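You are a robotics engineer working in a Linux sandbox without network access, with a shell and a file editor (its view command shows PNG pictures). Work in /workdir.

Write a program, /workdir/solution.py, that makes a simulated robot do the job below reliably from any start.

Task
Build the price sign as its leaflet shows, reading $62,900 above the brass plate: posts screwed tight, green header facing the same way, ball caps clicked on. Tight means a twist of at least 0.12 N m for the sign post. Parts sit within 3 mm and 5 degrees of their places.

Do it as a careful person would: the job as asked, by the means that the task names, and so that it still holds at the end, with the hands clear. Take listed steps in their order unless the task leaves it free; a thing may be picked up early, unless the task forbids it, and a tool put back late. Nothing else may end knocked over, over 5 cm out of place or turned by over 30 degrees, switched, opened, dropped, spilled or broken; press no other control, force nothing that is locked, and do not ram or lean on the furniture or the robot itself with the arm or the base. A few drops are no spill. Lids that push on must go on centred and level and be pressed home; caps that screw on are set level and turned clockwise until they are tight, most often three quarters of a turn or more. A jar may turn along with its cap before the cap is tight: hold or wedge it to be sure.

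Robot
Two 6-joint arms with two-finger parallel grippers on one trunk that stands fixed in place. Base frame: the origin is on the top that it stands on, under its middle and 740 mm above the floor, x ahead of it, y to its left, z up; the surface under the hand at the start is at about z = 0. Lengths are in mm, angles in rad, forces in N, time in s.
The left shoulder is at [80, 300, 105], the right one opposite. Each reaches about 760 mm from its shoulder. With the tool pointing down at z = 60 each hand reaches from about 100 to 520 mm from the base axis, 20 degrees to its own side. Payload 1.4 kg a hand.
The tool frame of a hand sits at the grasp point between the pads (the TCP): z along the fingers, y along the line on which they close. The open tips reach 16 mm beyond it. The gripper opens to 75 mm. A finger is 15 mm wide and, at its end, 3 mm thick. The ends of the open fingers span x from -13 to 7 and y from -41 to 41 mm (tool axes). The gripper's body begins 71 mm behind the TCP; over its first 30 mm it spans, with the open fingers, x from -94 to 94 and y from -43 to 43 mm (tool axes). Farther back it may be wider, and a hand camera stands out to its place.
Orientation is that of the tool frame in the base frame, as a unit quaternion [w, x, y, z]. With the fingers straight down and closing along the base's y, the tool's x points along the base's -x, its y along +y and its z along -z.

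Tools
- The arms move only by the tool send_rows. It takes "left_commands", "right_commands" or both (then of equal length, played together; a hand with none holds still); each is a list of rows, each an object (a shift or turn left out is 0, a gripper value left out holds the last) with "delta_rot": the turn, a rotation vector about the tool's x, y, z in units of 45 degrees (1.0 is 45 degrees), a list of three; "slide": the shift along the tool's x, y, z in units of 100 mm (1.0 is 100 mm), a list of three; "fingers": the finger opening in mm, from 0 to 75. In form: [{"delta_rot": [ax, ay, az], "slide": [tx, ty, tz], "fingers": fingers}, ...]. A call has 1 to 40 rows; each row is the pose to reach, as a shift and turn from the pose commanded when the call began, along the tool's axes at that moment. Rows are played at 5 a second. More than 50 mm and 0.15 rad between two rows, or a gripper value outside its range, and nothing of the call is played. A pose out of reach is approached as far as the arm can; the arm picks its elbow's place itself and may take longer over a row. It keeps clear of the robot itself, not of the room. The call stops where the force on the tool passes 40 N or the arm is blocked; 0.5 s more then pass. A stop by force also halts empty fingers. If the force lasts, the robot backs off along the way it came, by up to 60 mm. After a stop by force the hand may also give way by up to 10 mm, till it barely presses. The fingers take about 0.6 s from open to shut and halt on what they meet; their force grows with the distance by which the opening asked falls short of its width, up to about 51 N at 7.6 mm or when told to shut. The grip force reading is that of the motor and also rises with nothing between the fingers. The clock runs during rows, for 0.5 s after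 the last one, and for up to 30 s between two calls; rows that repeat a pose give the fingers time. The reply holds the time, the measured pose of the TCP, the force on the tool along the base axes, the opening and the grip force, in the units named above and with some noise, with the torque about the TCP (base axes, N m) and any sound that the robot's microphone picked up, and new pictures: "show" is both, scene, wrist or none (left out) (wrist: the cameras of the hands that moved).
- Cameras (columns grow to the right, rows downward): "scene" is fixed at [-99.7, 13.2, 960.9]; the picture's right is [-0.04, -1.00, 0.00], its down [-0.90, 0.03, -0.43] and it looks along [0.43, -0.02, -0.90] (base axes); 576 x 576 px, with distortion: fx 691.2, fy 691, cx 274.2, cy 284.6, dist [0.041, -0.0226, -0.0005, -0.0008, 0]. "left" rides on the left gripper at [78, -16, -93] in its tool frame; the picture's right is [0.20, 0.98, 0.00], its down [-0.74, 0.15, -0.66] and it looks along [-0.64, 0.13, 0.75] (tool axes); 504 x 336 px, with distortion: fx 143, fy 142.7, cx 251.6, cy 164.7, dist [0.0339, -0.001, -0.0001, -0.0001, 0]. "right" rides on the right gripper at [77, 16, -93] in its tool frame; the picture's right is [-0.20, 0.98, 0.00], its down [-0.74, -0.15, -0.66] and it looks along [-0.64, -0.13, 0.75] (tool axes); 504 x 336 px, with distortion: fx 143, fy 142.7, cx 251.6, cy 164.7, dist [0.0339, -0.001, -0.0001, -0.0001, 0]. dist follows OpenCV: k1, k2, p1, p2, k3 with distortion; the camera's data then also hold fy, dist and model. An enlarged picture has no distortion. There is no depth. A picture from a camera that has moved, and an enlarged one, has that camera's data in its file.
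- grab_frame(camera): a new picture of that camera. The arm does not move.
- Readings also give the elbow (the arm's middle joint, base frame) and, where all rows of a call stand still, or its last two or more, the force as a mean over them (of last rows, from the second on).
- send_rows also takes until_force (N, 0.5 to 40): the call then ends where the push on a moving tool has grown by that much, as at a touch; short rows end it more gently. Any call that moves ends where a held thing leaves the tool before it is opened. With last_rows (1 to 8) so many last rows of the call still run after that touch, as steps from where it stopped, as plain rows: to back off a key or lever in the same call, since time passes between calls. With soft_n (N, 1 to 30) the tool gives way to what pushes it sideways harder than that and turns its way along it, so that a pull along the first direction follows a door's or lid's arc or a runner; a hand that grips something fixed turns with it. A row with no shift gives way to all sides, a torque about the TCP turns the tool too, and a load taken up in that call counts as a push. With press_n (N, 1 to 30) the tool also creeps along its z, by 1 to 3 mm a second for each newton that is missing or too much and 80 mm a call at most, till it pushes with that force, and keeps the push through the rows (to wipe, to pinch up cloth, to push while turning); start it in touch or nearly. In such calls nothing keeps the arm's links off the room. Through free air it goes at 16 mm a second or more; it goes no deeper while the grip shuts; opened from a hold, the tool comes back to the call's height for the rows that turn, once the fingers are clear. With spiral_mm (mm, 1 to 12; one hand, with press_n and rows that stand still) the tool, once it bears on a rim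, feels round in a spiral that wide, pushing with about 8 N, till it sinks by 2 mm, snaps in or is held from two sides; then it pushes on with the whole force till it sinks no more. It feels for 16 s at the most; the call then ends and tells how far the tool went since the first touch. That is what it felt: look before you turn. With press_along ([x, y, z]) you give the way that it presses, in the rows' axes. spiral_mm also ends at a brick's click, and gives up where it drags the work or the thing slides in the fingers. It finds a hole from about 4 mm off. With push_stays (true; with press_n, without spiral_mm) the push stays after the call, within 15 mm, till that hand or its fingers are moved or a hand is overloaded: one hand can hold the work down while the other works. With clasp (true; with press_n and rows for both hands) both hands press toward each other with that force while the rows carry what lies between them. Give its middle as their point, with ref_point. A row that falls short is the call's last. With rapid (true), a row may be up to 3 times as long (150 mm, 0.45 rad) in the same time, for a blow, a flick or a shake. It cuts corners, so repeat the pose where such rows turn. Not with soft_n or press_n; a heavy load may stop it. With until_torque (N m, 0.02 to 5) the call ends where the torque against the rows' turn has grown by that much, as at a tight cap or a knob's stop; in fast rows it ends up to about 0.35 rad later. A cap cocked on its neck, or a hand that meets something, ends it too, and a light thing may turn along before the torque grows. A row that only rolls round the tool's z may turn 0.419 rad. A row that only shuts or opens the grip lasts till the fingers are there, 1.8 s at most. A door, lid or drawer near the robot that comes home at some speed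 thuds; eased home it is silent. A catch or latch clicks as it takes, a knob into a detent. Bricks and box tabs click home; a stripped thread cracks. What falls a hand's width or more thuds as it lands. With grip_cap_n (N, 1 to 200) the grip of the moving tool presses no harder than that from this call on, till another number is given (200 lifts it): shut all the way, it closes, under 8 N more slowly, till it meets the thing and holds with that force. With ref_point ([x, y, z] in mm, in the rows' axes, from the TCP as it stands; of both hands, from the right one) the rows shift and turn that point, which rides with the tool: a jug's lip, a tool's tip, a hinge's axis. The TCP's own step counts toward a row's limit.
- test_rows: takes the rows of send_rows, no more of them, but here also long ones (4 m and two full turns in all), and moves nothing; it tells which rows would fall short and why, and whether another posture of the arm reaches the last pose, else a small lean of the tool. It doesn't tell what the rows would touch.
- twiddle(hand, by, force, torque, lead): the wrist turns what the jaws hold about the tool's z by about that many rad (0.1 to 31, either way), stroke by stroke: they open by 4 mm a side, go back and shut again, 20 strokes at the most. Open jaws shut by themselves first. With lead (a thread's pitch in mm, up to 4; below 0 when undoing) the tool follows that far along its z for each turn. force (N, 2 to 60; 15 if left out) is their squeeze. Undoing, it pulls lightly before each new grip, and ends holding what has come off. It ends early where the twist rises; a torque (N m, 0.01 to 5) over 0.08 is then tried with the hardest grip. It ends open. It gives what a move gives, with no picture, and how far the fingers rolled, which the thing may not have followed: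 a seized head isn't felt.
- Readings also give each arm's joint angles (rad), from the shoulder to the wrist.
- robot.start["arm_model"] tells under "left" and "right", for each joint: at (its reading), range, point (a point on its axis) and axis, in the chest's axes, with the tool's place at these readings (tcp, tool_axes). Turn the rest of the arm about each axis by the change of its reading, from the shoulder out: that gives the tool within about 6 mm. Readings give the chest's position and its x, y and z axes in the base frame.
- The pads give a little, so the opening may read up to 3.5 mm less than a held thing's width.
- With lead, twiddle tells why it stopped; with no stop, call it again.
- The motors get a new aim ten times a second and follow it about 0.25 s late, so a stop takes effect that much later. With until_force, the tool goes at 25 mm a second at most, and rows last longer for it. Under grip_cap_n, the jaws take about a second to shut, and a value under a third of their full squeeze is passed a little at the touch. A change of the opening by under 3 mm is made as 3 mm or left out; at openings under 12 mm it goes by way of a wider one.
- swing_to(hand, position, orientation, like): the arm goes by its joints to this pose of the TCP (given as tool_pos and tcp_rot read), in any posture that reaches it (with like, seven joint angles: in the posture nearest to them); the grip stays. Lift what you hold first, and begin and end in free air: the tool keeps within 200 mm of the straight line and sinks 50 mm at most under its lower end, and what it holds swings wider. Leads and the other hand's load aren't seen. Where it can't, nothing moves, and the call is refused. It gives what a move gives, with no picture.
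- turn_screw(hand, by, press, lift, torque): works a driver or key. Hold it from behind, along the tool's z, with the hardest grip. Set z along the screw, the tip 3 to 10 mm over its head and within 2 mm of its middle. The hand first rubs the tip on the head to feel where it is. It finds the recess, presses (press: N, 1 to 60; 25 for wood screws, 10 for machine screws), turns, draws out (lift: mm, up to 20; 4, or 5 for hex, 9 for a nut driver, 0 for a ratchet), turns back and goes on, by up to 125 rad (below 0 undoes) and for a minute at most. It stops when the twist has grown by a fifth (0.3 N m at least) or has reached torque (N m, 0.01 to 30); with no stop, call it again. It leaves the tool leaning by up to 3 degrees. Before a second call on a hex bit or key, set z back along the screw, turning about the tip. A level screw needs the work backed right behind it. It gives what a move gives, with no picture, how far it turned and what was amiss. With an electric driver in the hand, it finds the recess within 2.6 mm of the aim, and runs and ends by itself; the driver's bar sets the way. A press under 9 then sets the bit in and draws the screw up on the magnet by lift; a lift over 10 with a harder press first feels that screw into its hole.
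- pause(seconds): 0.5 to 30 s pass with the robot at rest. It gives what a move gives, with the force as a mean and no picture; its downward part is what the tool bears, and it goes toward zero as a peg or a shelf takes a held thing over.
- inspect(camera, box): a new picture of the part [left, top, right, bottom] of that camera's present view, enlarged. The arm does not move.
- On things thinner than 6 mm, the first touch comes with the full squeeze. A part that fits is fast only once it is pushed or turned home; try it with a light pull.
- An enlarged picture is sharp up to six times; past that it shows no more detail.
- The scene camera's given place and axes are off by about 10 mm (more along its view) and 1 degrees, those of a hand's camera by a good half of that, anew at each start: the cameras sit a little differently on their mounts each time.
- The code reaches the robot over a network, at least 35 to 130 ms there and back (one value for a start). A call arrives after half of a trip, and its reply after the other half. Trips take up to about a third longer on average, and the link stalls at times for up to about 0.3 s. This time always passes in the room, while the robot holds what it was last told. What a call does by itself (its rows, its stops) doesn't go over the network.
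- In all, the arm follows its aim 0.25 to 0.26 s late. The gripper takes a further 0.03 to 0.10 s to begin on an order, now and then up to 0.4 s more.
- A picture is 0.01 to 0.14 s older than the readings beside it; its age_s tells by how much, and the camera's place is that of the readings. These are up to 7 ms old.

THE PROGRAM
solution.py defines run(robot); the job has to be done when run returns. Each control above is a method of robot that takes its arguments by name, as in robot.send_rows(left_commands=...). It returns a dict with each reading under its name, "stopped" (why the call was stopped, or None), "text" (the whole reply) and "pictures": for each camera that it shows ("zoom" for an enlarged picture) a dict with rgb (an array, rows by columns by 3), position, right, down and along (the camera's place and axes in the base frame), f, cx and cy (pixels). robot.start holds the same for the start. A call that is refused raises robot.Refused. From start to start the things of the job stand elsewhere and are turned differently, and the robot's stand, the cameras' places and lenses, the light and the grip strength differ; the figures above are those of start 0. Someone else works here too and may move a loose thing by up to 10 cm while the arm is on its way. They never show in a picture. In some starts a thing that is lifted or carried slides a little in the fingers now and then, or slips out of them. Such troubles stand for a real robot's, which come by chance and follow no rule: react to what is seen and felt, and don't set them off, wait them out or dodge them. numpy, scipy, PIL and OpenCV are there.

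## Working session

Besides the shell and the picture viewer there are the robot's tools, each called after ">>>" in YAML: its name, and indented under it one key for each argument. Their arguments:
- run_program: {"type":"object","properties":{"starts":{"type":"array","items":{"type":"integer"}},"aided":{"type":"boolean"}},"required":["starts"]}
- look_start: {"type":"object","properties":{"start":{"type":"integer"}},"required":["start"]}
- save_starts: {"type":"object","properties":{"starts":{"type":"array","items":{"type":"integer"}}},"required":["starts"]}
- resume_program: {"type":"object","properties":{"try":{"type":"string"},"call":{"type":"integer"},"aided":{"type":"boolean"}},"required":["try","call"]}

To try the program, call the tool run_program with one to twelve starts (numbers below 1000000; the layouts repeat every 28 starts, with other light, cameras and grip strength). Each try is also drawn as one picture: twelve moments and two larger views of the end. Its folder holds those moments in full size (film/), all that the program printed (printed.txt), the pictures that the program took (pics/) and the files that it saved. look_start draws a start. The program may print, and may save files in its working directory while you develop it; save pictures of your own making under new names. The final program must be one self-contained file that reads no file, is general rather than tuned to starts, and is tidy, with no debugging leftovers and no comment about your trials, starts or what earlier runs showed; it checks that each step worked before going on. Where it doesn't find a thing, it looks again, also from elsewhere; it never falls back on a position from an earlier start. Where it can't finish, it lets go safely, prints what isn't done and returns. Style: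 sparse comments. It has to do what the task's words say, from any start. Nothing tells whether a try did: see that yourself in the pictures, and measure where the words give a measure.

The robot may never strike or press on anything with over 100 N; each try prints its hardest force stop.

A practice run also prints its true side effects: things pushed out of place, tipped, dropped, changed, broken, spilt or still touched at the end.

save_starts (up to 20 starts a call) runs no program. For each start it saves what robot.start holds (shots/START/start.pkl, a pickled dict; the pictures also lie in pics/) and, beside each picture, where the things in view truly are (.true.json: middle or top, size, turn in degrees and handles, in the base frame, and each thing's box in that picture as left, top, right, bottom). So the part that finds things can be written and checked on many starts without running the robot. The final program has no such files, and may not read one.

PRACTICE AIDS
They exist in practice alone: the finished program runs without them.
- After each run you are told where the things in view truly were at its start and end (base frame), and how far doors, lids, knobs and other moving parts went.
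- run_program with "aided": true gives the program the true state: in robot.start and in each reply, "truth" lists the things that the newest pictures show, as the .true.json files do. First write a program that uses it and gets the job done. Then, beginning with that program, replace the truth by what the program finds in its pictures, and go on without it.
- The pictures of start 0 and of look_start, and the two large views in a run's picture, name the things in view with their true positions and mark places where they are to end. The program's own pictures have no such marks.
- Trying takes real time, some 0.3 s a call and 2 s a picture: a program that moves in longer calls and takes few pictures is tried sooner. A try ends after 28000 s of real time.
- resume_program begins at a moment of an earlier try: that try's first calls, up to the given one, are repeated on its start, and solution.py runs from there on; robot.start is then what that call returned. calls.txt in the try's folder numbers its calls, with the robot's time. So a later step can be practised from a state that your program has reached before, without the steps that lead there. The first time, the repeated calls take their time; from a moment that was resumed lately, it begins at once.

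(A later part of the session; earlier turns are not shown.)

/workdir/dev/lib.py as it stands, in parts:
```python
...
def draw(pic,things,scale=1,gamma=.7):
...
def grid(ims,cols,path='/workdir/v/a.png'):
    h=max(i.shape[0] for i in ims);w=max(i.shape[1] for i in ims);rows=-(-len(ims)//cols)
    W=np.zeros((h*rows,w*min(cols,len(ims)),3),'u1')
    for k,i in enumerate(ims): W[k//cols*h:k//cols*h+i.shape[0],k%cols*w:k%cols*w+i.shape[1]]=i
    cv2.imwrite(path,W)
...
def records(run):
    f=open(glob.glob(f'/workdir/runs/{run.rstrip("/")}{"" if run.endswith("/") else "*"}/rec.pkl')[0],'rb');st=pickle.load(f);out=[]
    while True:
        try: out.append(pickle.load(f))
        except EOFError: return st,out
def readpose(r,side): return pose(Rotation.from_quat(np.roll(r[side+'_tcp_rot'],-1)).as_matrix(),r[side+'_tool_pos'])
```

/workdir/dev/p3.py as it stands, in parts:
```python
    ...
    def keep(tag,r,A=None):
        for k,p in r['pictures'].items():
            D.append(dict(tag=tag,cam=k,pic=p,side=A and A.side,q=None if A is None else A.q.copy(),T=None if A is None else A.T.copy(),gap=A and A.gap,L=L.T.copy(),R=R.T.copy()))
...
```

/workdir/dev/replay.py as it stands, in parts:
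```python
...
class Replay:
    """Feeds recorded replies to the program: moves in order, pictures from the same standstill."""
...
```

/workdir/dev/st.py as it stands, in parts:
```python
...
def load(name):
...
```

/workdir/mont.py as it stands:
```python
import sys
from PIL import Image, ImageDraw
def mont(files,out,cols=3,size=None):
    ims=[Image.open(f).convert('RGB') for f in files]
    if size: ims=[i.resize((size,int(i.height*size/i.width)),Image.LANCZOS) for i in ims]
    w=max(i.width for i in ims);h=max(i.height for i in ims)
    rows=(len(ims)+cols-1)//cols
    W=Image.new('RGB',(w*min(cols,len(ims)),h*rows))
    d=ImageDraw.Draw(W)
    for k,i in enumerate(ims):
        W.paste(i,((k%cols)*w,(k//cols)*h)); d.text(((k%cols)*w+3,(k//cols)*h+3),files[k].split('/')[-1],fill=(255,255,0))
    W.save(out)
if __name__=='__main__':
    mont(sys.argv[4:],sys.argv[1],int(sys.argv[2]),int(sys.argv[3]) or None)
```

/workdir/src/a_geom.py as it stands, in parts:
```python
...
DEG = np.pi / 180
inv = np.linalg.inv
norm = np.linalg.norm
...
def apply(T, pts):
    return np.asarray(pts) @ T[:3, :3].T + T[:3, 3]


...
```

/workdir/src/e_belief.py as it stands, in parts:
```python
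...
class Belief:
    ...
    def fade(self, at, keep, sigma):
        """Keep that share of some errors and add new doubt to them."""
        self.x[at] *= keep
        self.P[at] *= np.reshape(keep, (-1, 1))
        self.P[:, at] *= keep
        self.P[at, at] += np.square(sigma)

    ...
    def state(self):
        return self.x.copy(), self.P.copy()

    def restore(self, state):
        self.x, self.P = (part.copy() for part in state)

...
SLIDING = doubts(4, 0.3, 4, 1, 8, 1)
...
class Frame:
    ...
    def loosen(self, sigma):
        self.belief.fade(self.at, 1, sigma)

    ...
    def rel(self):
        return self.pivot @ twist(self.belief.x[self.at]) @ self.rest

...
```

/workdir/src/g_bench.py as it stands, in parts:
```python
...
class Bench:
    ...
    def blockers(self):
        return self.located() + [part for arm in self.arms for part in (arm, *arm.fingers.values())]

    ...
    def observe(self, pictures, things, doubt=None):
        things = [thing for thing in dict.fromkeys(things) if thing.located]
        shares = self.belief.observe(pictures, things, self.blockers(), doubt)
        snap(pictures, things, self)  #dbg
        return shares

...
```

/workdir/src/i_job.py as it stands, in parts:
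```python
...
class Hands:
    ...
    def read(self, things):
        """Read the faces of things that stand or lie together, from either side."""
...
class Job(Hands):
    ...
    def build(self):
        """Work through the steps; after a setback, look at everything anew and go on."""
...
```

```bash
cd /workdir; cp -r src src_v28; cat sh.sh; grep -nE "TROUBLE|DROPPED" runs/028_*/log.txt | cut -c1-150; ./sh.sh 028_start205 "TROUBLE.*#1$" 45 3 | cut -c1-220
```

```text
#!/bin/bash
# sh.sh run pattern before after [occurrence]
f=$(ls -d /workdir/runs/$1|head -1)/log.txt
sed -E "s/(right|left) joints allow[^]]*\]//g; s/; the commanded pose (now lies|is now).* ([0-9.]+)$/ \2/; s/stopped in row ([0-9]+) \((left|right) hand\): /STOP\1 /; s/the force on the tool changed by as much as was asked/force/; s/ M \[[^]]*\]//; s/ rows \{\}/r/; s/ None / /; s/'//g; s/  +/ /g; s/out of reach, approached as far as the arm can/OOR/; s/\(1 is at the shoulder\)//" $f | grep -vE "^ #[0-9]+ send_rows *$|^ #[0-9]+ send_rows +STOP| route|^ \[\]|^ saw \{[a-z]*: [0-9.]*\}$|every row is in reach${SKIP:+|$SKIP}" > /tmp/sh.txt
n=$(grep -n -E "$2" /tmp/sh.txt | sed -n "${5:-1}p" | cut -d: -f1)
sed -n "$((n-$3>0?n-$3:1)),$((n+$4))p" /tmp/sh.txt | cut -c1-${W:-170}
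runs/028_start196/log.txt:1847:TROUBLE the header would not go into its place #1
runs/028_start196/log.txt:2321:TROUBLE the cap would not go into its place #2
runs/028_start197/log.txt:1863:TROUBLE the right arm was stopped: stopped in row 15 (right hand): the arm was blocked; the commanded pose is now the m
runs/028_start205/log.txt:337:TROUBLE the left hand was stopped: stopped in row 2 (left hand): the force on the tool passed its limit at 41 N (the rea
runs/028_start205/log.txt:497:TROUBLE the left hand was stopped: stopped in row 2 (left hand): the force on the tool passed its limit at 41 N (the rea
runs/028_start205/log.txt:3287:TROUBLE the post would not go into its place #3
runs/028_start216/log.txt:1611:TROUBLE the cap is not where it was #1
runs/028_start220/log.txt:1279:TROUBLE the right arm fell short #1
 left 16r at [419.2 337.4 217.2] F [-2.9 0.4 -2.3] gap 30.0 125.3
 left 15 rows {show: wrist} at [334.9 60.6 97.6] F [-3.1 3.3 -1.4] gap 30.0 128.9
 saw {tile: 0.76, plinth: 0.81, rack: 0.86, header: 0.9, cap: 0.83}
 snap 34 left
 left 1r at [335.1 57.7 98.1] F [-2.3 3.4 -2.2] gap 30.0 129.9
 err [ 0.24 -0.14 -0.85] [0.09 0.1 0.35]
 saw {tile: 0.8, plinth: 0.56, rack: 0.99}
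 snap 35 left
 left 5 rows {until_force: 15} at [334.9 58.2 66.7] F [ 0.4 -1. 2.3] gap 30.0 132.1
 err [0.77 0.21 1.68] [ 0.4 -0.2 -0.03]
 saw {tile: 0.59, plinth: 0.75, rack: 0.99}
 snap 36 left
 left 1r at [333.9 57.7 66. ] F [ 1.3 -0.2 1.3] gap 30.0 133.1
 err [-0.25 -0.31 0.99] [0.22 0.1 0.1 ]
 left 3 rows {grip_cap_n: 200} at [333.5 57.5 65.5] F [-1.5 1.6 0.7] gap 8.4 134.4
 left 4r at [333.9 55.5 89.6] F [-2.2 2. -2. ] gap 8.4 135.8
 err [ 0.33 -1.98 -3.82] [ 0.01 -0.15 0.17]
 left 3r at [309. 58.1 94. ] F [ 3.2 -2.5 0.2] gap 8.4 136.9
 err [-0.56 0.67 0.54] [0.24 0.02 0.33]
 way 7 1 relays; 2 worked out
PUT tile left [120. 120. 0.]
 left 22 rows {show: wrist} at [118.6 118.4 76.2] F [0.5 1.2 7.9] gap 7.2 142.5
 saw {tile: 0.61, plinth: 0.85, rack: 0.77, post: 1.0, cap: 0.88}
 snap 37 left
 saw {plinth: 0.85, rack: 0.77, post: 1.0, cap: 0.88}
 snap 38 left
 RETRIED tile 0.61 [0.61, 0.57, 0.57, 0.57, 0.57, 0.57, 0.61, 0.57, 0.61, 0.57] 0.1
 snap 39 left
 left 1r at [120.4 118.3 76.5] F [-1.6 1. 5.4] gap 6.8 144.3
 err [ 0.04 -1.48 0.01] [-0.12 0.27 -0.33]
 saw {tile: 0.37, plinth: 0.69}
 snap 40 left
 snap 41 left
 RETRIED tile 0.37 [0.37, 0.53, 0.55, 0.55, 0.53, 0.55, 0.53, 0.53, 0.55, 0.53] 0.0
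 snap 42 left
 left 2r at [119.4 120.5 72.9] F [ 1.5 -1.3 24.9] gap 6.8 146.1
 err [-1.02 0.68 4.47] [-0.05 0.44 -0.2 ]
 saw {tile: 0.42, plinth: 0.06}
 snap 43 left
 snap 44 left
 RETRIED tile 0.42 [0.42, 0.55, 0.56, 0.59, 0.55, 0.55, 0.59, 0.55, 0.59, 0.55] 0.3
 snap 45 left
 #112 send_rows stops so far: 1, the hardest at 41 N STOP2 the force on the tool passed its limit at 41 N (the readings are from after the stop); the commanded pose is no
 left 2r at [119.1 119.4 75.7] F [ 1. -0.7 17.5] gap 6.8 STOP2 the force on the tool passed its limit at 41 N (the readings are from after the stop) 148.0
 err [-1.18 -0.53 11.71] [ 0.68 -0.01 -0.27]
TROUBLE the left hand was stopped: STOP2 the force on the tool passed its limit at 41 N (the readings are from after the stop); the commanded pose is now the measured one
 #113 pause stops so far: 1, the hardest at 41 N
 #114 send_rows stops so far: 1, the hardest at 41 N
 left 3r at [117.3 121. 104.9] F [ 1.4 0.9 -2.2] gap 6.8 150.7
```

```bash
cd /workdir; r=runs/028_start205; python3 mont.py v/a.png 3 500 $r/s037.jpg $r/s040.jpg $r/s043.jpg $r/film/00_0s.png; ./sh.sh 028_start205 "TROUBLE.*#1$" 0 170 | grep -E "PUT|PICK|TROUBLE|way|F \[.* [0-9]{2}\.[0-9]\]" | cut -c1-150; python3 - <<'E'
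import pickle,numpy as np
s=pickle.load(open('/workdir/runs/028_start205/rec.pkl','rb'))
for k in('left','right'): print(np.array(s['arm_model'][k]['point'])[:2], s['chest position'])
E
```

```text
TROUBLE the left hand was stopped: STOP2 the force on the tool passed its limit at 41 N (the readings are from after the stop); the commanded pose is 
 way 7 1 relays; 1 worked out
PUT tile left [120. 120. 0.]
 left 2r at [118.4 120.8 73.1] F [ 1.1 -0.5 23.2] gap 6.8 218.8
 left 2r at [116.8 119.8 75.2] F [ 1.2 0.9 17.1] gap 6.8 STOP2 the force on the tool passed its limit at 41 N (the readings are from after the stop) 2
TROUBLE the left hand was stopped: STOP2 the force on the tool passed its limit at 41 N (the readings are from after the stop); the commanded pose is 
 way 4 1 relays; 1 worked out
PUT tile left [333.8 58.5 5. ]
 left 2r at [334. 58. 89.6] F [-1. -0.6 12.8] gap 6.8 235.8
 left 2r at [333.4 58.9 87.9] F [-1.9 0.7 22.1] gap 6.8 237.8
 left 7r at [331.2 73.2 82.9] F [ 1.4 -1.4 13.9] gap 6.8 243.1
 left 3r at [331. 75.4 82.1] F [ 1. -2.5 19.2] gap 6.8 244.2
 left 2r at [330.6 75.9 82. ] F [ 0.2 -2.8 19.5] gap 6.8 245.2
 left 7r at [331.3 69. 84.2] F [ 0.8 -0.2 10.9] gap 6.8 247.9
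 left 2r at [331.1 71.9 82.8] F [-0.3 0.4 14.5] gap 6.8 249.8
 left 2r at [332.5 66.4 84.2] F [-1.3 0.8 11.2] gap 6.8 253.6
[[ 60.  300.  -40.9]
 [ 80.  299.9   0. ]] [-0.0, 0.1, 104.9]
[[  60.  -300.   -40.9]
 [  80.  -299.9    0. ]] [-0.0, 0.1, 104.9]
```

View /workdir/v/a.png

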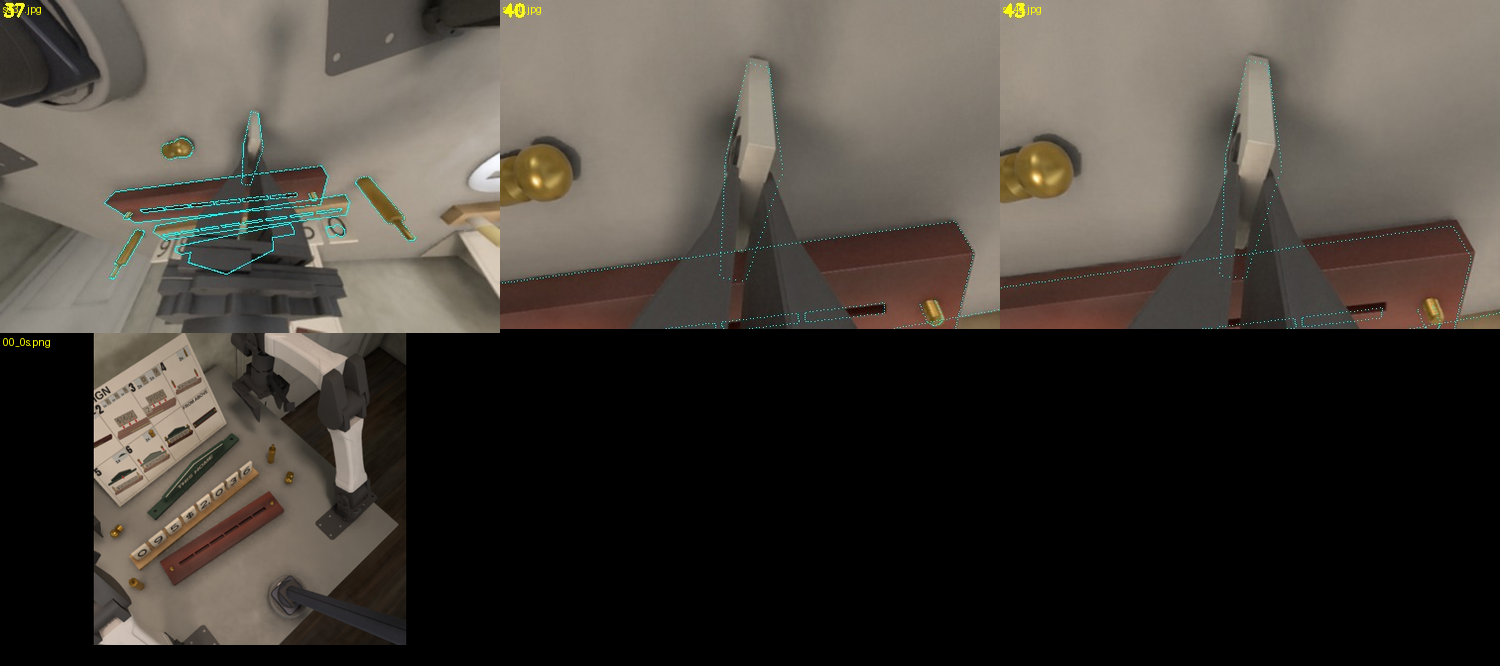

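```bash
cd /workdir; cat > dev/e2.py <<'E'
exec(open('/workdir/dev/replay.py').read())
run,stop=sys.argv[1],int(sys.argv[2])
R=Replay(run);J=Job(R);b=J.bench
class Stop(BaseException): pass
ch=b.check;keep=[]
def check(pics,things,lm=()):
    if R.i>=stop and any(t.parent in b.arms for t in things):
        keep.append((pics,things,lm));raise Stop
    return ch(pics,things,lm)
b.check=check
try: J.build()
except Stop: pass
pics,things,lm=keep[0];t=things[0];B=b.belief;print(R.i,t.name,t.rel.round(2))
b.observe(pics,lm);base=B.state();res=[]
for x,z,a in itertools.product((-8,0,8),(0,6,12,18),(-30,-15,0,15,30)):
    B.restore(base);t.loosen(SLIDING*2);n=np.zeros(len(B.x));n[t.at]=[x,0,z,0,a*DEG,0]
    x0=B.x[t.at].copy();B.x+=n;B.fade(t.at,1,0);B.P[t.at]=0;B.P[:,t.at]=0;t.loosen(SLIDING*.7)
    s=B.observe(pics,[t],b.blockers()).get(t,0);res.append((s,(x,z,a),(B.x[t.at]-x0)*[1,1,1,57,57,57],draw(pics[0],[t])))
res.sort(key=lambda r:-r[0])
for r in res[:14]: print(round(r[0],2),r[1],r[2].round(1))
grid([r[3] for r in res[:6]],3)
E
export OMP_NUM_THREADS=1 OPENBLAS_NUM_THREADS=1; grep -n "#1[01][0-9] " runs/028_start205/log.txt | cut -c1-60 | head -12;  python3 dev/e2.py 028_start205 108
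```

```text
260:   #100 send_rows left joints allow a turn about the too
262:   #101 send_rows left joints allow a turn about the too
265:   #102 send_rows left joints allow a turn about the too
269:   #103 test_rows every row is in reach
270:   #104 test_rows every row is in reach
271:   #105 test_rows every row is in reach
272:   #106 test_rows every row is in reach
276:   #107 send_rows left joints allow a turn about the too
294:   #108 send_rows left joints allow a turn about the too
314:   #110 send_rows left joints allow a turn about the too
334:   #112 send_rows left joints allow a turn about the too
338:   #113 pause stops so far: 1, the hardest at 41 N
108 tile [[-1.    0.    0.    0.33]
 [ 0.    1.   -0.    0.06]
 [-0.   -0.   -1.   60.48]
 [ 0.    0.    0.    1.  ]]
0.73 (0, 18, 0) [-2.9  0.1 15.3 -1.1 -0.1  0.1]
0.71 (0, 18, -15) [-2.2  0.1 15.3 -1.2 -1.2  0. ]
0.71 (-8, 18, 0) [-4.2  0.1 16.4 -1.1  0.6  0.3]
0.7 (-8, 12, -15) [-3.   0.  13.7 -1.  -0.   0.1]
0.7 (0, 12, -15) [-1.2 -0.  12.8 -1.1 -1.5 -0.2]
0.68 (-8, 18, -15) [-3.8  0.1 16.4 -1.1  0.1  0.3]
0.64 (0, 12, 0) [-2.3  0.  12.  -1.   0.1 -0.1]
0.63 (-8, 12, 0) [-4.4  0.1 11.6 -0.7  2.4  0.2]
0.62 (0, 12, 15) [-3.2  0.  10.7 -0.7  1.8 -0. ]
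0.61 (0, 6, 0) [-2.3 -0.   6.5 -0.5  2.1 -0.3]
0.6 (-8, 6, 0) [-4.3  0.1  6.7 -0.3  4.1 -0. ]
0.59 (0, 6, 15) [-3.1  0.   5.6 -0.3  3.4 -0.2]
0.56 (0, 0, 15) [-3.2 -0.   0.6  0.   5.5 -0.4]
0.53 (-8, 0, 0) [-4.5  0.   0.5  0.1  4.6 -0. ]
```

View /workdir/v/a.png

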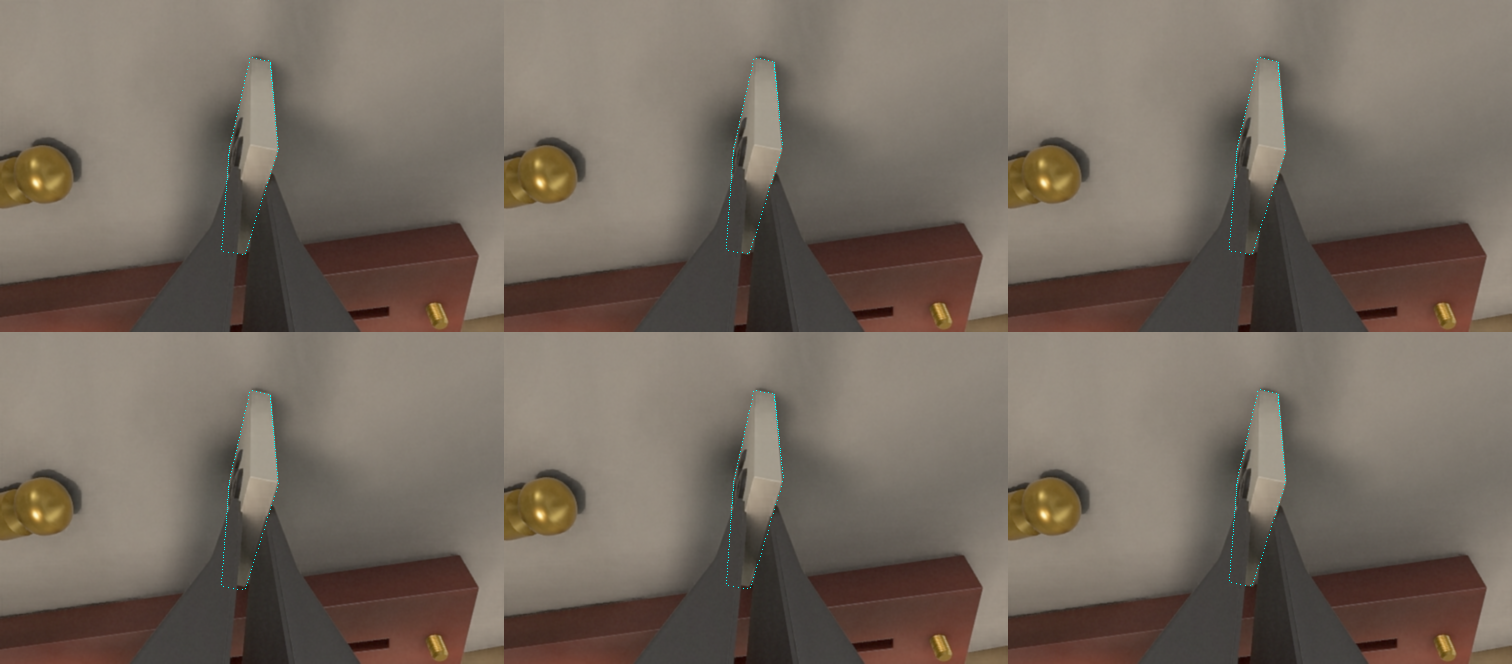

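```bash
cd /workdir; cat > dev/e3.py <<'E'
exec(open('/workdir/dev/lib.py').read())
import os
for d in sorted(glob.glob('/workdir/runs/0'+sys.argv[1]+'*/')):
    run=d.split('/')[-2]
    if not os.path.exists(d+'rec.pkl'): continue
    st,rec=records(run+'/');cur={}
    out=[]
    for i,(n,k,r) in enumerate(rec):
        if not isinstance(r,dict): continue
        for s in('left','right'):
            if n=='send_rows' and s+'_commands' in k:
                f=k[s+'_commands'][-1].get('fingers');g=r[s+'_finger_gap']
                if f==0 and s not in cur and g>3: cur[s]=dict(i=i,g=[g],sl=[],T=readpose(r,s),name=None)
                elif s in cur and (f or g<3):
                    c=cur.pop(s)
                    if g<3: c['g'].append(g)
                    if len(c['g'])>4 or g<3: out.append((s,c))
                elif s in cur: cur[s]['g'].append(g)
            if s in cur and r.get('truth') and s+'_tool_pos' in r:
                T=readpose(r,s);c=cur[s]
                t=min((t for t in r['truth'] if any(w in t['name'] for w in('tile','post','cap','header')) and (c['name'] in(None,t['name']))),key=lambda t:norm(T[:3,3]-t['centre']),default=None)
                if t and norm(T[:3,3]-t['centre'])<70: c['name']=t['name'];c['sl'].append(apply(inv(T),t['centre']))
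    for s,c in out:
        g=np.array(c['g']);sl=np.array(c['sl']);dz=np.abs(sl[:,2]-sl[0,2]).max() if len(sl) else 0
        if g[0]-g.min()>0.6 or dz>5: print(run,c['i'],s[0],c['name'],'gap',g[:9].round(1),'dz',(sl[:8,2]-sl[0,2]).round() if len(sl) else '')
E
export OMP_NUM_THREADS=1; python3 dev/e3.py "2[148]" | cut -c1-190
```

```text
021_start101 83 r six tile gap [8.4 8.4 8.4 8.4 8.4 8.4 8.4 8.4 8.4] dz [ 0.  0. -0.  7.  7.  6.  6.  6.]
021_start101 472 l sign header gap [7.5 7.5 7.5 7.5 7.5 7.5 7.5 7.5 7.5] dz [  0.   1.  -8.  -9. -10. -10.  -9. -10.]
021_start104 55 r dollar tile gap [8.3 8.3 8.3 8.3 8.3 8.3 8.3 8.3 8.3] dz [0. 1. 1. 5. 5. 4. 5. 5.]
021_start104 80 r six tile gap [8.3 8.3 8.3 8.3 8.3 8.3 8.3 8.3 8.3] dz [0. 0. 1. 5. 5. 5. 5. 5.]
021_start104 106 r two tile gap [8.3 8.3 8.3 8.3 8.3 8.3 8.3 8.3 8.3] dz [0. 1. 0. 2. 2. 3. 2. 3.]
021_start104 239 r two tile gap [8.3 8.3 8.3 8.3 8.3 8.3 8.3 8.3 8.3] dz [0. 0. 1. 2. 2. 2. 3. 2.]
021_start104 372 r two tile gap [8.3 8.3 8.3 8.3 8.3 8.3 8.3 8.3 8.3] dz [0. 1. 1. 3. 3. 2. 3. 3.]
021_start104 515 r two tile gap [8.3 8.3 8.3 8.3 8.3 8.3 8.3 8.3 8.3] dz [0. 1. 1. 3. 2. 2. 3. 2.]
021_start104 701 l nine tile gap [8.3 8.3 8.3 8.3 8.3 8.3 8.3 8.3 8.3] dz [ 0.  0. -1.  5.  5.  5.  5.  5.]
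021_start104 761 l zero tile gap [8.6 8.3 8.3 8.3 8.3 8.3 8.3 8.3 8.3] dz [ 0.  1. 10. 10.  9.  9.  9.  9.]
021_start104 810 l sign post gap [19.8 19.8  0. ] dz [0. 0.]
021_start104 848 l sign post gap [19.8 19.8 19.8 19.8 19.8 19.8 19.8 19.8 19.8] dz [0. 2. 6. 5. 5. 5. 4. 4.]
021_start104 1072 r sign header gap [7.4 7.4 7.4 7.4 7.4 7.4 7.4 7.4 7.4] dz [0. 1. 7. 7. 6. 6. 6. 5.]
021_start104 1171 r ball cap gap [22.4 22.4 22.4 22.4 22.4 22.4 22.4 22.4 22.4] dz [ 0. -0. -4. -3. -3. -4. -2. -1.]
021_start108 183 r nine tile gap [8.4 8.4 8.4 0. ] dz [0. 0. 1.]
021_start84 86 r six tile gap [8.5 8.5 8.5 8.5 8.5 8.5 8.5 8.5 8.5] dz [ 0. -0.  0.  5.  5.  5.  4.  4.]
021_start84 542 r ball cap gap [22.9 22.9 22.9 22.9 22.9 22.9 22.9 23.  23. ] dz [ 0. -0. -2. -3. -4. -3. -3. -3.]
021_start85 250 l zero tile gap [8.5 8.5 0. ] dz [0. 0.]
021_start86 599 r ball cap gap [23. 23. 23. 23. 23. 23. 23. 23. 23.] dz [  0.   1. -10. -10. -10. -11. -10. -11.]
021_start87 611 r ball cap gap [22.8 22.8  0. ] dz [ 0. -0.]
021_start96 295 r zero tile gap [8.4 8.4 8.4 8.4 8.4 8.4 8.4 8.4 8.4] dz [ 0.  0. -0.  1.  5.  5.  6.  6.]
021_start96 329 l zero tile gap [8.4 8.4 8.4 8.4 8.4 8.4 8.4 8.4 8.4] dz [ 0.  0.  0. -4. -4. -4. -4. -4.]
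021_start96 588 l sign header gap [7.6 7.6 7.6 7.6 7.6 7.6 7.6 7.6 7.6] dz [ 0.  0. -1. -6. -8. -8. -4. -4.]
024_start112 102 r six tile gap [8.4 8.4 8.4 8.4 8.4 8.4 8.4 8.4 8.4] dz [0. 1. 1. 6. 6. 5. 5. 5.]
024_start112 416 r sign post gap [19.7 19.7  0. ] dz [0. 1.]
024_start112 602 r sign header gap [7.6 7.6 7.6 7.6 7.6 7.6 7.6 7.6 7.6] dz [ 0. -1.  7.  6.  7.  7.  6.  7.]
024_start113 284 r nine tile gap [8.3 8.3 8.3 8.3 8.3 8.3 8.3 8.3 8.3] dz [0. 0. 1. 1. 4. 4. 6. 5.]
024_start113 322 l zero tile gap [8.3 8.3 8.3 8.3 8.3 8.3 8.3 8.3 8.3] dz [0. 1. 1. 4. 4. 5. 4. 5.]
024_start113 396 r zero tile gap [8.3 8.3 8.3 8.3 8.3 8.3 8.3 8.3 8.3] dz [0. 0. 1. 1. 4. 4. 5. 5.]
024_start115 69 r dollar tile gap [8.4 8.4 8.4 8.4 8.4 8.4 8.4 8.4 8.4] dz [0. 1. 0. 5. 4. 4. 4. 4.]
024_start115 125 r six tile gap [8.4 8.4 8.4 8.4 8.4 8.4 8.4 8.4 8.4] dz [0. 1. 0. 4. 4. 4. 5. 5.]
024_start115 701 r ball cap gap [23.2 23.2 23.2 23.2 23.2 23.2 23.2 23.2 23.2] dz [0. 1. 5. 5. 5. 5. 4. 5.]
024_start121 138 r dollar tile gap [8.4 8.4 8.4 8.4 8.4 8.4 8.4 8.4 8.4] dz [ 0.  1. -5. -3. -3. -4. -3. -3.]
024_start121 245 r two tile gap [8.4 8.4 8.4 8.4 8.4 8.4 8.4 8.4 8.4] dz [ 0.  0. -0.  7.  3.  2.  3.  3.]
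024_start121 806 r ball cap gap [23. 23. 23. 23. 23. 23. 23. 23. 23.] dz [ 0.  0. -9. -9. -9. -8. -8. -8.]
024_start121 950 l ball cap gap [22.8 22.8 22.8 22.8 22.8 22.8 22.8 22.8 22.8] dz [ 0.  0. -1. -3. -2. -3. -3. -3.]
024_start124 694 l sign header gap [7.6 7.6 7.6 7.6 7.6 7.6 7.6 7.6 7.6] dz [ 0.  1.  0. -6. -5. -5. -6. -6.]
024_start132 57 r dollar tile gap [8.4 8.4 8.4 8.4 8.4 8.4 8.4 8.4 8.4] dz [0. 0. 0. 4. 5. 5. 5. 5.]
024_start132 164 l nine tile gap [8.4 8.4 8.4 8.4 8.4 8.4 8.4 8.4 8.4] dz [0. 1. 1. 6. 6. 5. 5. 5.]
024_start132 240 l zero tile gap [8.4 8.4 8.4 8.4 8.4 8.4 8.4 8.4 8.4] dz [ 0.  0. 10.  9.  9. 10. 10. 10.]
024_start132 313 l sign post gap [19.7 19.7 19.7 19.7 19.7 19.7 19.7 19.7 19.7] dz [0. 1. 8. 8. 8. 7. 7. 7.]
024_start132 557 r sign header gap [7.5 8.4 0. ] dz [ 0. 11.]
024_start132 714 r ball cap gap [22.6 22.6  0. ] dz [ 0. -0.]
024_start132 776 r ball cap gap [22.9 22.9 22.9 22.9 22.9 22.9 22.9 22.9 22.9] dz [  0.   1. -12. -12. -13. -12. -12. -12.]
024_start134 237 l zero tile gap [8.4 8.4 8.4 8.4 8.4 8.4 8.4 8.4 8.4] dz [0. 0. 5. 5. 5. 5. 5. 5.]
024_start134 272 l sign post gap [19.8 19.8 19.8 19.8 19.8 19.8 19.8 19.8 19.8] dz [ 0.  0. -1.  5.  4.  5.  5.  5.]
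024_start134 595 l ball cap gap [22.9 22.9  0. ] dz [0. 0.]
024_start134 781 r ball cap gap [22.9 22.9 22.9 22.9 22.9 22.9 22.9 22.9 22.9] dz [0. 1. 8. 8. 7. 8. 8. 8.]
024_start136 135 r dollar tile gap [8.6 8.6 8.6 0. ] dz [ 0.  1. -0.]
024_start136 58 l ball cap gap [23. 23. 23. 23. 23. 23. 23. 23. 23.] dz [ 0.  0.  1. -4. -6. -4. -7. -2.]
024_start136 196 l dollar tile gap [8.6 8.6 8.6 8.6 8.6 8.6 8.6 8.6 8.6] dz [ 0.  0.  1. -5. -4. -5. -5. -4.]
024_start136 285 l dollar tile gap [40.6 40.6 40.6 40.6 40.6 40.6 40.6 40.6 40.6] dz [0. 1. 4. 6. 6. 6. 6. 6.]
024_start136 1004 l ball cap gap [23. 23. 23. 23. 23. 23. 23. 23. 23.] dz [ 0. -0.  2.  5.  5.  4.  5.  4.]
028_start205 99 l None gap [8.4 8.4 8.4 7.2 6.8 6.8 6.8 6.8 6.8] dz 
```

```bash
cd /workdir; SKIP="snap|press 6|  left [0-9]+r| left [0-9]+ rows| right [0-9]+r| right [0-9]+ rows" ./sh.sh 028_start205 "TROUBLE.*#3$" 150 2 | cut -c1-130 | head -75; grep -nE "STEP|PICK|PUT" runs/028_start205/log.txt | awk -F: '$1>2300 && $1<3700' | cut -c1-100
```

```text
 #1044 send_rows stops so far: 2, the hardest at 41 N
 #1045 send_rows stops so far: 2, the hardest at 41 N
 #1046 send_rows stops so far: 2, the hardest at 41 N
 left [-2.1 0.51 11.54 0.2 ] [0.8 2. 0. ]
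 #1047 send_rows stops so far: 2, the hardest at 41 N
 #1048 send_rows stops so far: 2, the hardest at 41 N
 #1049 send_rows stops so far: 2, the hardest at 41 N
 left [-1.71 -1.12 11.86 -0.12] [1.9 0.7 0. ]
 #1050 send_rows stops so far: 2, the hardest at 41 N
 #1051 send_rows stops so far: 2, the hardest at 41 N
 #1052 send_rows stops so far: 2, the hardest at 41 N
 left [ 1.67 1.49 11.94 -0.28] [-2.2 -0.5 -0. ]
 #1053 send_rows stops so far: 2, the hardest at 41 N
 #1054 send_rows stops so far: 2, the hardest at 41 N
 #1055 send_rows stops so far: 2, the hardest at 41 N
 left [-1.24 -2.05 11.75 -0.27] [ 2.4 -0.2 0. ]
 #1056 send_rows stops so far: 2, the hardest at 41 N
 #1057 send_rows stops so far: 2, the hardest at 41 N
 #1058 send_rows stops so far: 2, the hardest at 41 N
 left [ 1.37 0.28 11.69 0.04] [-1. -0.9 -0. ]
 #1059 send_rows stops so far: 2, the hardest at 41 N
 #1060 send_rows stops so far: 2, the hardest at 41 N
 #1061 send_rows stops so far: 2, the hardest at 41 N
 left [-0.06 1.28 11.67 0.2 ] [-1. 0.8 0. ]
 #1062 send_rows stops so far: 2, the hardest at 41 N
 #1063 send_rows stops so far: 2, the hardest at 41 N
 #1064 send_rows stops so far: 2, the hardest at 41 N
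 left [-1.09 1.45 11.47 0.14] [-0.5 1.7 0. ]
 #1065 send_rows stops so far: 2, the hardest at 41 N
 #1066 send_rows stops so far: 2, the hardest at 41 N
 #1067 send_rows stops so far: 2, the hardest at 41 N
 left [ 2.49 0.47 11.59 0.03] [-1.9 -1.7 -0. ]
 #1068 send_rows stops so far: 2, the hardest at 41 N
 #1069 send_rows stops so far: 2, the hardest at 41 N
 #1070 send_rows stops so far: 2, the hardest at 41 N
 left [ 1.94 -1.17 11.59 -0.12] [-0.2 -2.3 -0. ]
 #1071 send_rows stops so far: 2, the hardest at 41 N
 #1072 send_rows stops so far: 2, the hardest at 41 N
 #1073 send_rows stops so far: 2, the hardest at 41 N
 left [-0.07 3.08 11.87 0.03] [-2.4 1.9 -0. ]
 #1074 send_rows stops so far: 2, the hardest at 41 N
 #1075 send_rows stops so far: 2, the hardest at 41 N
 #1076 send_rows stops so far: 2, the hardest at 41 N
 left [-0.45 -2.63 11.7 -0.38] [ 2.4 -1.2 0. ]
 #1077 send_rows stops so far: 2, the hardest at 41 N
 #1078 send_rows stops so far: 2, the hardest at 41 N
 #1079 send_rows stops so far: 2, the hardest at 41 N
 left [-2.44 1.98 11.59 0.14] [-0.2 3.1 0. ]
 #1080 send_rows stops so far: 2, the hardest at 41 N
 #1081 send_rows stops so far: 2, the hardest at 41 N
 #1082 send_rows stops so far: 2, the hardest at 41 N
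 left [-0.62 -0.27 11.62 -0.12] [0.6 0.3 0. ]
 left [-0.62 -0.27 11.62 -0.12] [0.6 0.3 0. ]
 #1083 send_rows stops so far: 2, the hardest at 41 N
 err [ 1.64 1.18 -1.91] [-0.06 -0.15 -0. ]
 saw {post: 0.86, plinth: 0.65, rack: 0.88}
 #1085 send_rows stops so far: 2, the hardest at 41 N
 err [0.67 1.32 0.36] [-0.08 -0.62 0.22]
 saw {post: 0.8, plinth: 0.63, rack: 0.86}
 saw {post: 0.8, rack: 0.86}
 RETRIED plinth 0.63 [0.63, 0.66, 0.66, 0.66] 0.2
 #1087 send_rows stops so far: 2, the hardest at 41 N
 err [-1.03 -0.47 0.17] [ 0.1 0.3 -0.03]
 saw {post: 0.8, plinth: 0.67, rack: 0.89}
 #1089 send_rows stops so far: 2, the hardest at 41 N STOP4 force; the commanded pose now lies on the rows line, as far along as t
 left [-1.19 -1.49 12.37 -0.02] [1.9 0.1 0. ]
 #1090 send_rows stops so far: 2, the hardest at 41 N
 #1091 send_rows stops so far: 2, the hardest at 41 N
 #1092 send_rows stops so far: 2, the hardest at 41 N
 left [-1.26 -2.25 12.19 -0.12] [ 2.6 -0.3 0. ]
 #1093 send_rows stops so far: 2, the hardest at 41 N
 #1094 send_rows stops so far: 2, the hardest at 41 N
 #1095 send_rows stops so far: 2, the hardest at 41 N
 left [-0.28 0.01 12.06 -0.02] [0.2 0.2 0. ]
 #1096 send_rows stops so far: 2, the hardest at 41 N
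2308:PICK tile 2 right 6 [335.   -3.3   5. ]
2341:PUT tile right [ 336.3 -159.2    5. ]
2413:PICK tile 2 right 0 [ 336.2 -159.7    5. ]
2447:PUT tile right [228.   -1.7  12.5]
2492:STEP tile 4
2507:PICK tile 9 left 5 [333.9 152.3   5. ]
2539:PUT tile left [233.6  44.3  12.5]
2583:STEP tile 5
2593:PICK tile 0 left 5 [333.8 204.5   5. ]
2624:PUT tile left [239.1  91.3  12.5]
2668:STEP tile 6
2684:PICK tile 0 right 5 [335.7 -55.7   5.1]
2720:PUT tile right [ 336.4 -159.6    5. ]
2784:PICK tile 0 right 1 [ 336.1 -159.     6.6]
2818:PUT tile right [244.2 138.4  12.5]
2860:STEP left post
2870:PICK post None right 0 [ 325.6 -243.9    0. ]
2899:PUT post right [ 212.  -139.5   26.8]
3364:STEP left post
3371:PUT post right [120. -60.   0.]
3419:PICK post None right 0 [119.6 -59.3   0. ]
3448:PUT post right [ 211.8 -139.8   26.8]
3529:PICK post None right 0 [ 211.6 -140.    29.8]
3694:STEP right post
```

```bash
cd /workdir; sed -i 's|s/(right|s/stops so far: [0-9]+, the hardest at [0-9]+ N//; s/(right|' sh.sh; sed -n 2860,2945p runs/028_start205/log.txt | grep -vE "^   #|route|^ \[\]" | cut -c1-150;  sed -n 3448,3500p runs/028_start205/log.txt | grep -vE "^   #|route|^ \[\]" | cut -c1-150; grep -nE "STEP|PICK|PUT" runs/028_start205/log.txt | awk -F: '$1<2300' | cut -c1-100
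```

```text
STEP left post
PICK post None right 0 [ 325.6 -243.9    0. ]
  right 18 rows {'show': 'wrist'} at [ 326.3 -245.1  123.3] F [1.2 0.3 1.7] M [ 0.02  0.03 -0.04] gap 42.6 None 1217.9
  saw {'post': 0.97, 'plinth': 0.88, 'rack': 0.96, 'header': 0.92}
  snap 293 right
  right 1 rows {} at [ 325.  -244.5  120.5] F [1.4 0.  1.3] M [0.01 0.01 0.01] gap 42.6 None 1218.9
  err [-0.57 -0.54 -0.54] [-0.02  0.15  0.05]
  saw {'post': 0.79, 'rack': 0.79}
  snap 294 right
  right 7 rows {'until_force': 15} at [ 324.9 -242.2   66.6] F [-0.1 -0.6  1. ] M [-0.03 -0.02  0.  ] gap 42.6 None 1221.8
  err [-0.64  1.38  0.6 ] [0.13 0.09 0.2 ]
  saw {'post': 0.83, 'rack': 0.8}
  snap 295 right
  right 1 rows {} at [ 324.6 -242.7   65.8] F [-0.9 -0.2  0.6] M [0.01 0.01 0.01] gap 42.6 None 1222.7
  err [-0.9   0.84 -0.17] [ 0.02  0.01 -0.37]
  right 3 rows {'grip_cap_n': 200} at [ 324.4 -243.2   65.5] F [ 0.5 -0.3  1.6] M [ 0.01 -0.01  0.02] gap 19.8 None 1224.0
  right 2 rows {} at [ 325.6 -242.2   79. ] F [-0.9  0.1 -2.2] M [ 0.01 -0.05  0.03] gap 19.8 None 1225.0
  err [ 1.3   1.08 -2.57] [ 0.02 -0.09 -0.23]
PUT post right [ 212.  -139.5   26.8]
  right 14 rows {'show': 'wrist'} at [ 233.  -144.   119.3] F [-0.3 -0.2  0.7] M [-0.01  0.01  0.  ] gap 19.8 None 1228.7
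  saw {'post': 0.65, 'plinth': 0.85, 'rack': 0.68, 'header': 0.92, 'cap': 0.87}
  snap 296 right
  right 1 rows {} at [ 237.  -141.9  119.1] F [-2.3 -2.4 -2.7] M [ 0.01 -0.06  0.05] gap 19.8 None 1229.8
  err [ 1.89  1.41 -0.66] [-0.09 -0.08  0.1 ]
  right 3 rows {} at [ 213.4 -138.5  118.4] F [ 1.8  1.6 -0.4] M [-0.02  0.02  0.03] gap 19.8 None 1231.0
  err [ 2.2   2.11 -1.41] [-0.    0.27 -0.04]
  saw {'post': 0.82, 'plinth': 0.68, 'rack': 0.9}
  snap 297 right
  right 2 rows {} at [ 209.7 -140.8  112.6] F [3.4 1.4 0.3] M [0.   0.03 0.02] gap 19.8 None 1232.2
  err [-1.56 -0.19  1.02] [0.22 0.77 0.01]
  saw {'post': 0.82, 'plinth': 0.44, 'rack': 0.82}
  snap 298 right
  saw {'post': 0.82, 'rack': 0.79}
  snap 299 right
  saw {'plinth': 0.44}
  saw {'plinth': 0.62}
  saw {'plinth': 0.61}
  saw {'plinth': 0.65}
  RETRIED plinth 0.65 [0.44, 0.62, 0.61, 0.65] 5.8
  snap 300 right
  right 2 rows {} at [ 213.  -135.9  107.6] F [-1.6 -2.2 -1.3] M [-0.01  0.    0.04] gap 19.8 None 1233.9
  err [ 0.01 -0.8   0.61] [-0.12  0.21  0.08]
  saw {'post': 0.81, 'plinth': 0.66, 'rack': 0.78}
  snap 301 right
  right 8 rows {'until_force': 6} at [ 213.9 -135.8  103.7] F [-0.4 -0.6  0. ] M [ 0.02 -0.02 -0.04] gap 19.8 stopped in row 4 (right hand): the force
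  left [ 0.96 -0.94 11.86 -0.21] [ 0.2 -1.3 -0. ]
  right 7 rows {} at [ 213.5 -135.9  103.5] F [2.  1.6 7.4] M [ 0.03 -0.02 -0.01] gap 19.8 None 1237.6
  right 2 rows {} at [ 213.9 -136.3  103.3] F [ 1.7  1.6 11.8] M [-0.04  0.01 -0.03] gap 19.8 None 1238.5
  press 6 [ 0.4 -0.4 -0.2]
  right 1 rows {} at [ 213.8 -136.3  103.7] F [-0.8 -1.6 -0.5] M [0.   0.01 0.02] gap 19.8 None 1239.3
  left [ 0.86 -1.43 11.86 -0.37] [ 0.6 -1.5 -0. ]
  right 7 rows {} at [ 213.4 -135.7  103.5] F [1.1 2.  8. ] M [-0.04 -0.01  0.  ] gap 19.8 None 1241.3
  right 2 rows {} at [ 213.9 -136.2  103.1] F [ 0.1  1.6 13. ] M [ 0.02  0.   -0.02] gap 19.8 None 1242.2
PUT post right [ 211.8 -139.8   26.8]
  right 11 rows {'show': 'wrist'} at [ 238.4 -143.7  122.2] F [0.9 0.5 0.1] M [-0.02 -0.02 -0.02] gap 19.8 None 1466.4
  saw {'post': 0.8, 'plinth': 0.84, 'rack': 0.76, 'header': 0.89, 'cap': 0.9}
  snap 331 right
  right 1 rows {} at [ 235.3 -143.5  117.4] F [-1.4 -2.  -2.1] M [0.   0.01 0.03] gap 19.8 None 1467.5
  err [-0.09 -0.69 -0.81] [-0.  -0.1 -0.1]
  right 3 rows {} at [ 210.9 -138.6  116.7] F [1.1 2.  0.2] M [-0.01  0.01  0.05] gap 19.8 None 1468.7
  err [-0.69  1.41 -1.57] [ 0.03  0.11 -0.22]
  saw {'post': 0.76, 'plinth': 0.71, 'rack': 0.87}
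  snap 332 right
  right 2 rows {} at [ 211.4 -139.7  109.8] F [ 0.6  0.7 -0.6] M [-0.01 -0.02 -0.01] gap 19.8 None 1469.9
  err [-0.09  0.4  -0.1 ] [-0.01  0.32  0.27]
  saw {'post': 0.8, 'plinth': 0.66, 'rack': 0.76}
  snap 333 right
  right 2 rows {} at [ 210.8 -140.5  105.4] F [1.2 1.3 0.4] M [-0.01 -0.01  0.  ] gap 19.8 None 1471.0
  err [-0.69 -0.47  0.17] [-0.11  0.41  0.26]
  saw {'post': 0.81, 'plinth': 0.64, 'rack': 0.76}
  snap 334 right
  saw {'post': 0.81, 'rack': 0.75}
  snap 335 right
  saw {'plinth': 0.64}
  saw {'plinth': 0.62}
  saw {'plinth': 0.62}
  saw {'plinth': 0.6}
  RETRIED plinth 0.64 [0.64, 0.62, 0.62, 0.6] 0.0
  snap 336 right
  right 8 rows {'until_force': 6} at [ 210.7 -140.4  101.7] F [-1.3 -0.4 -0.9] M [ 0.    0.   -0.01] gap 19.8 stopped in row 3 (right hand): the force
  left [-0.8  -0.34 11.6  -0.23] [0.7 0.4 0. ]
  right 7 rows {} at [ 211.  -141.7  100.3] F [1.3 2.1 1.2] M [-0.06  0.02 -0.01] gap 19.8 None 1474.9
  right 2 rows {} at [ 211.2 -140.9   96.4] F [ 1.4  1.2 -0.2] M [-0.04 -0.02  0.  ] gap 19.8 None 1475.9
  press 6 [ 0.2  0.8 -3.9]
  right 2 rows {} at [ 211.4 -139.8   93.9] F [2.3 3.3 4.2] M [-0.19  0.09 -0.01] gap 19.8 None 1476.8
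  press 6 [ 0.4  1.9 -6.4]
  right 2 rows {} at [ 211.6 -140.    93.5] F [ 2.4  3.3 11.2] M [-0.21  0.14 -0.01] gap 19.8 None 1477.8
  press 6 [ 0.6  1.6 -6.8]
  right 1 rows {} at [ 210.9 -140.2   94. ] F [3.1 1.9 3.2] M [-0.11  0.1  -0.01] gap 19.8 None 1478.5
  left [ 0.05 -0.03  3.91  0.35] [-0.  -0.1 -0. ]
  right 4 rows {'until_force': 8} at [ 211.  -139.8   94. ] F [-0.8 -2.2  0.2] M [ 0.05 -0.02  0.  ] gap 19.8 stopped in row 3 (right hand): the force
  left [0.15 0.45 3.9  0.45] [-0.5  0.1 -0. ]
151:PICK cap None right 10 [ 248.4 -255.7   10.4]
184:PUT cap right [120.    0.   10.4]
223:STEP tile 1
239:PICK tile $ left 0 [334.1  57.5   4.9]
274:PUT tile left [120. 120.   0.]
420:STEP tile 1
432:PUT tile left [120. 120.   0.]
507:PUT tile left [333.8  58.5   5. ]
1212:STEP tile 1
1270:PICK tile None left 52 [393.7 318.    4. ]
1304:PUT tile left [120. 150.   4.]
1608:PICK tile None right 46 [ 54.4 150.7   4. ]
1644:PUT tile right [150.  60.   0.]
1736:PICK tile $ left 414 [150.2  59.4  66. ]
1766:PUT tile left [120.  90.   4.]
1828:PICK tile $ right 51 [120.2  93.6   4. ]
1861:PUT tile right [ 240. -270.    4.]
1919:PICK tile $ left 34 [ 238.4 -269.7    4. ]
1960:PUT tile left [120. 120.   0.]
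2018:PICK tile $ right 1 [116.8 116.6   0. ]
2049:PUT tile right [217.  -95.4  12.5]
2170:STEP tile 2
2180:PICK tile 6 right 0 [ 336.3 -159.3    5.1]
2214:PUT tile right [222.2 -48.7  12.5]
2297:STEP tile 3
```

```bash
cd /workdir; r=runs/028_start205; python3 mont.py v/a.png 3 620 $r/s297.jpg $r/s298.jpg $r/s300.jpg $r/s301.jpg $r/s333.jpg $r/s336.jpg
```

```text
(no output)
```

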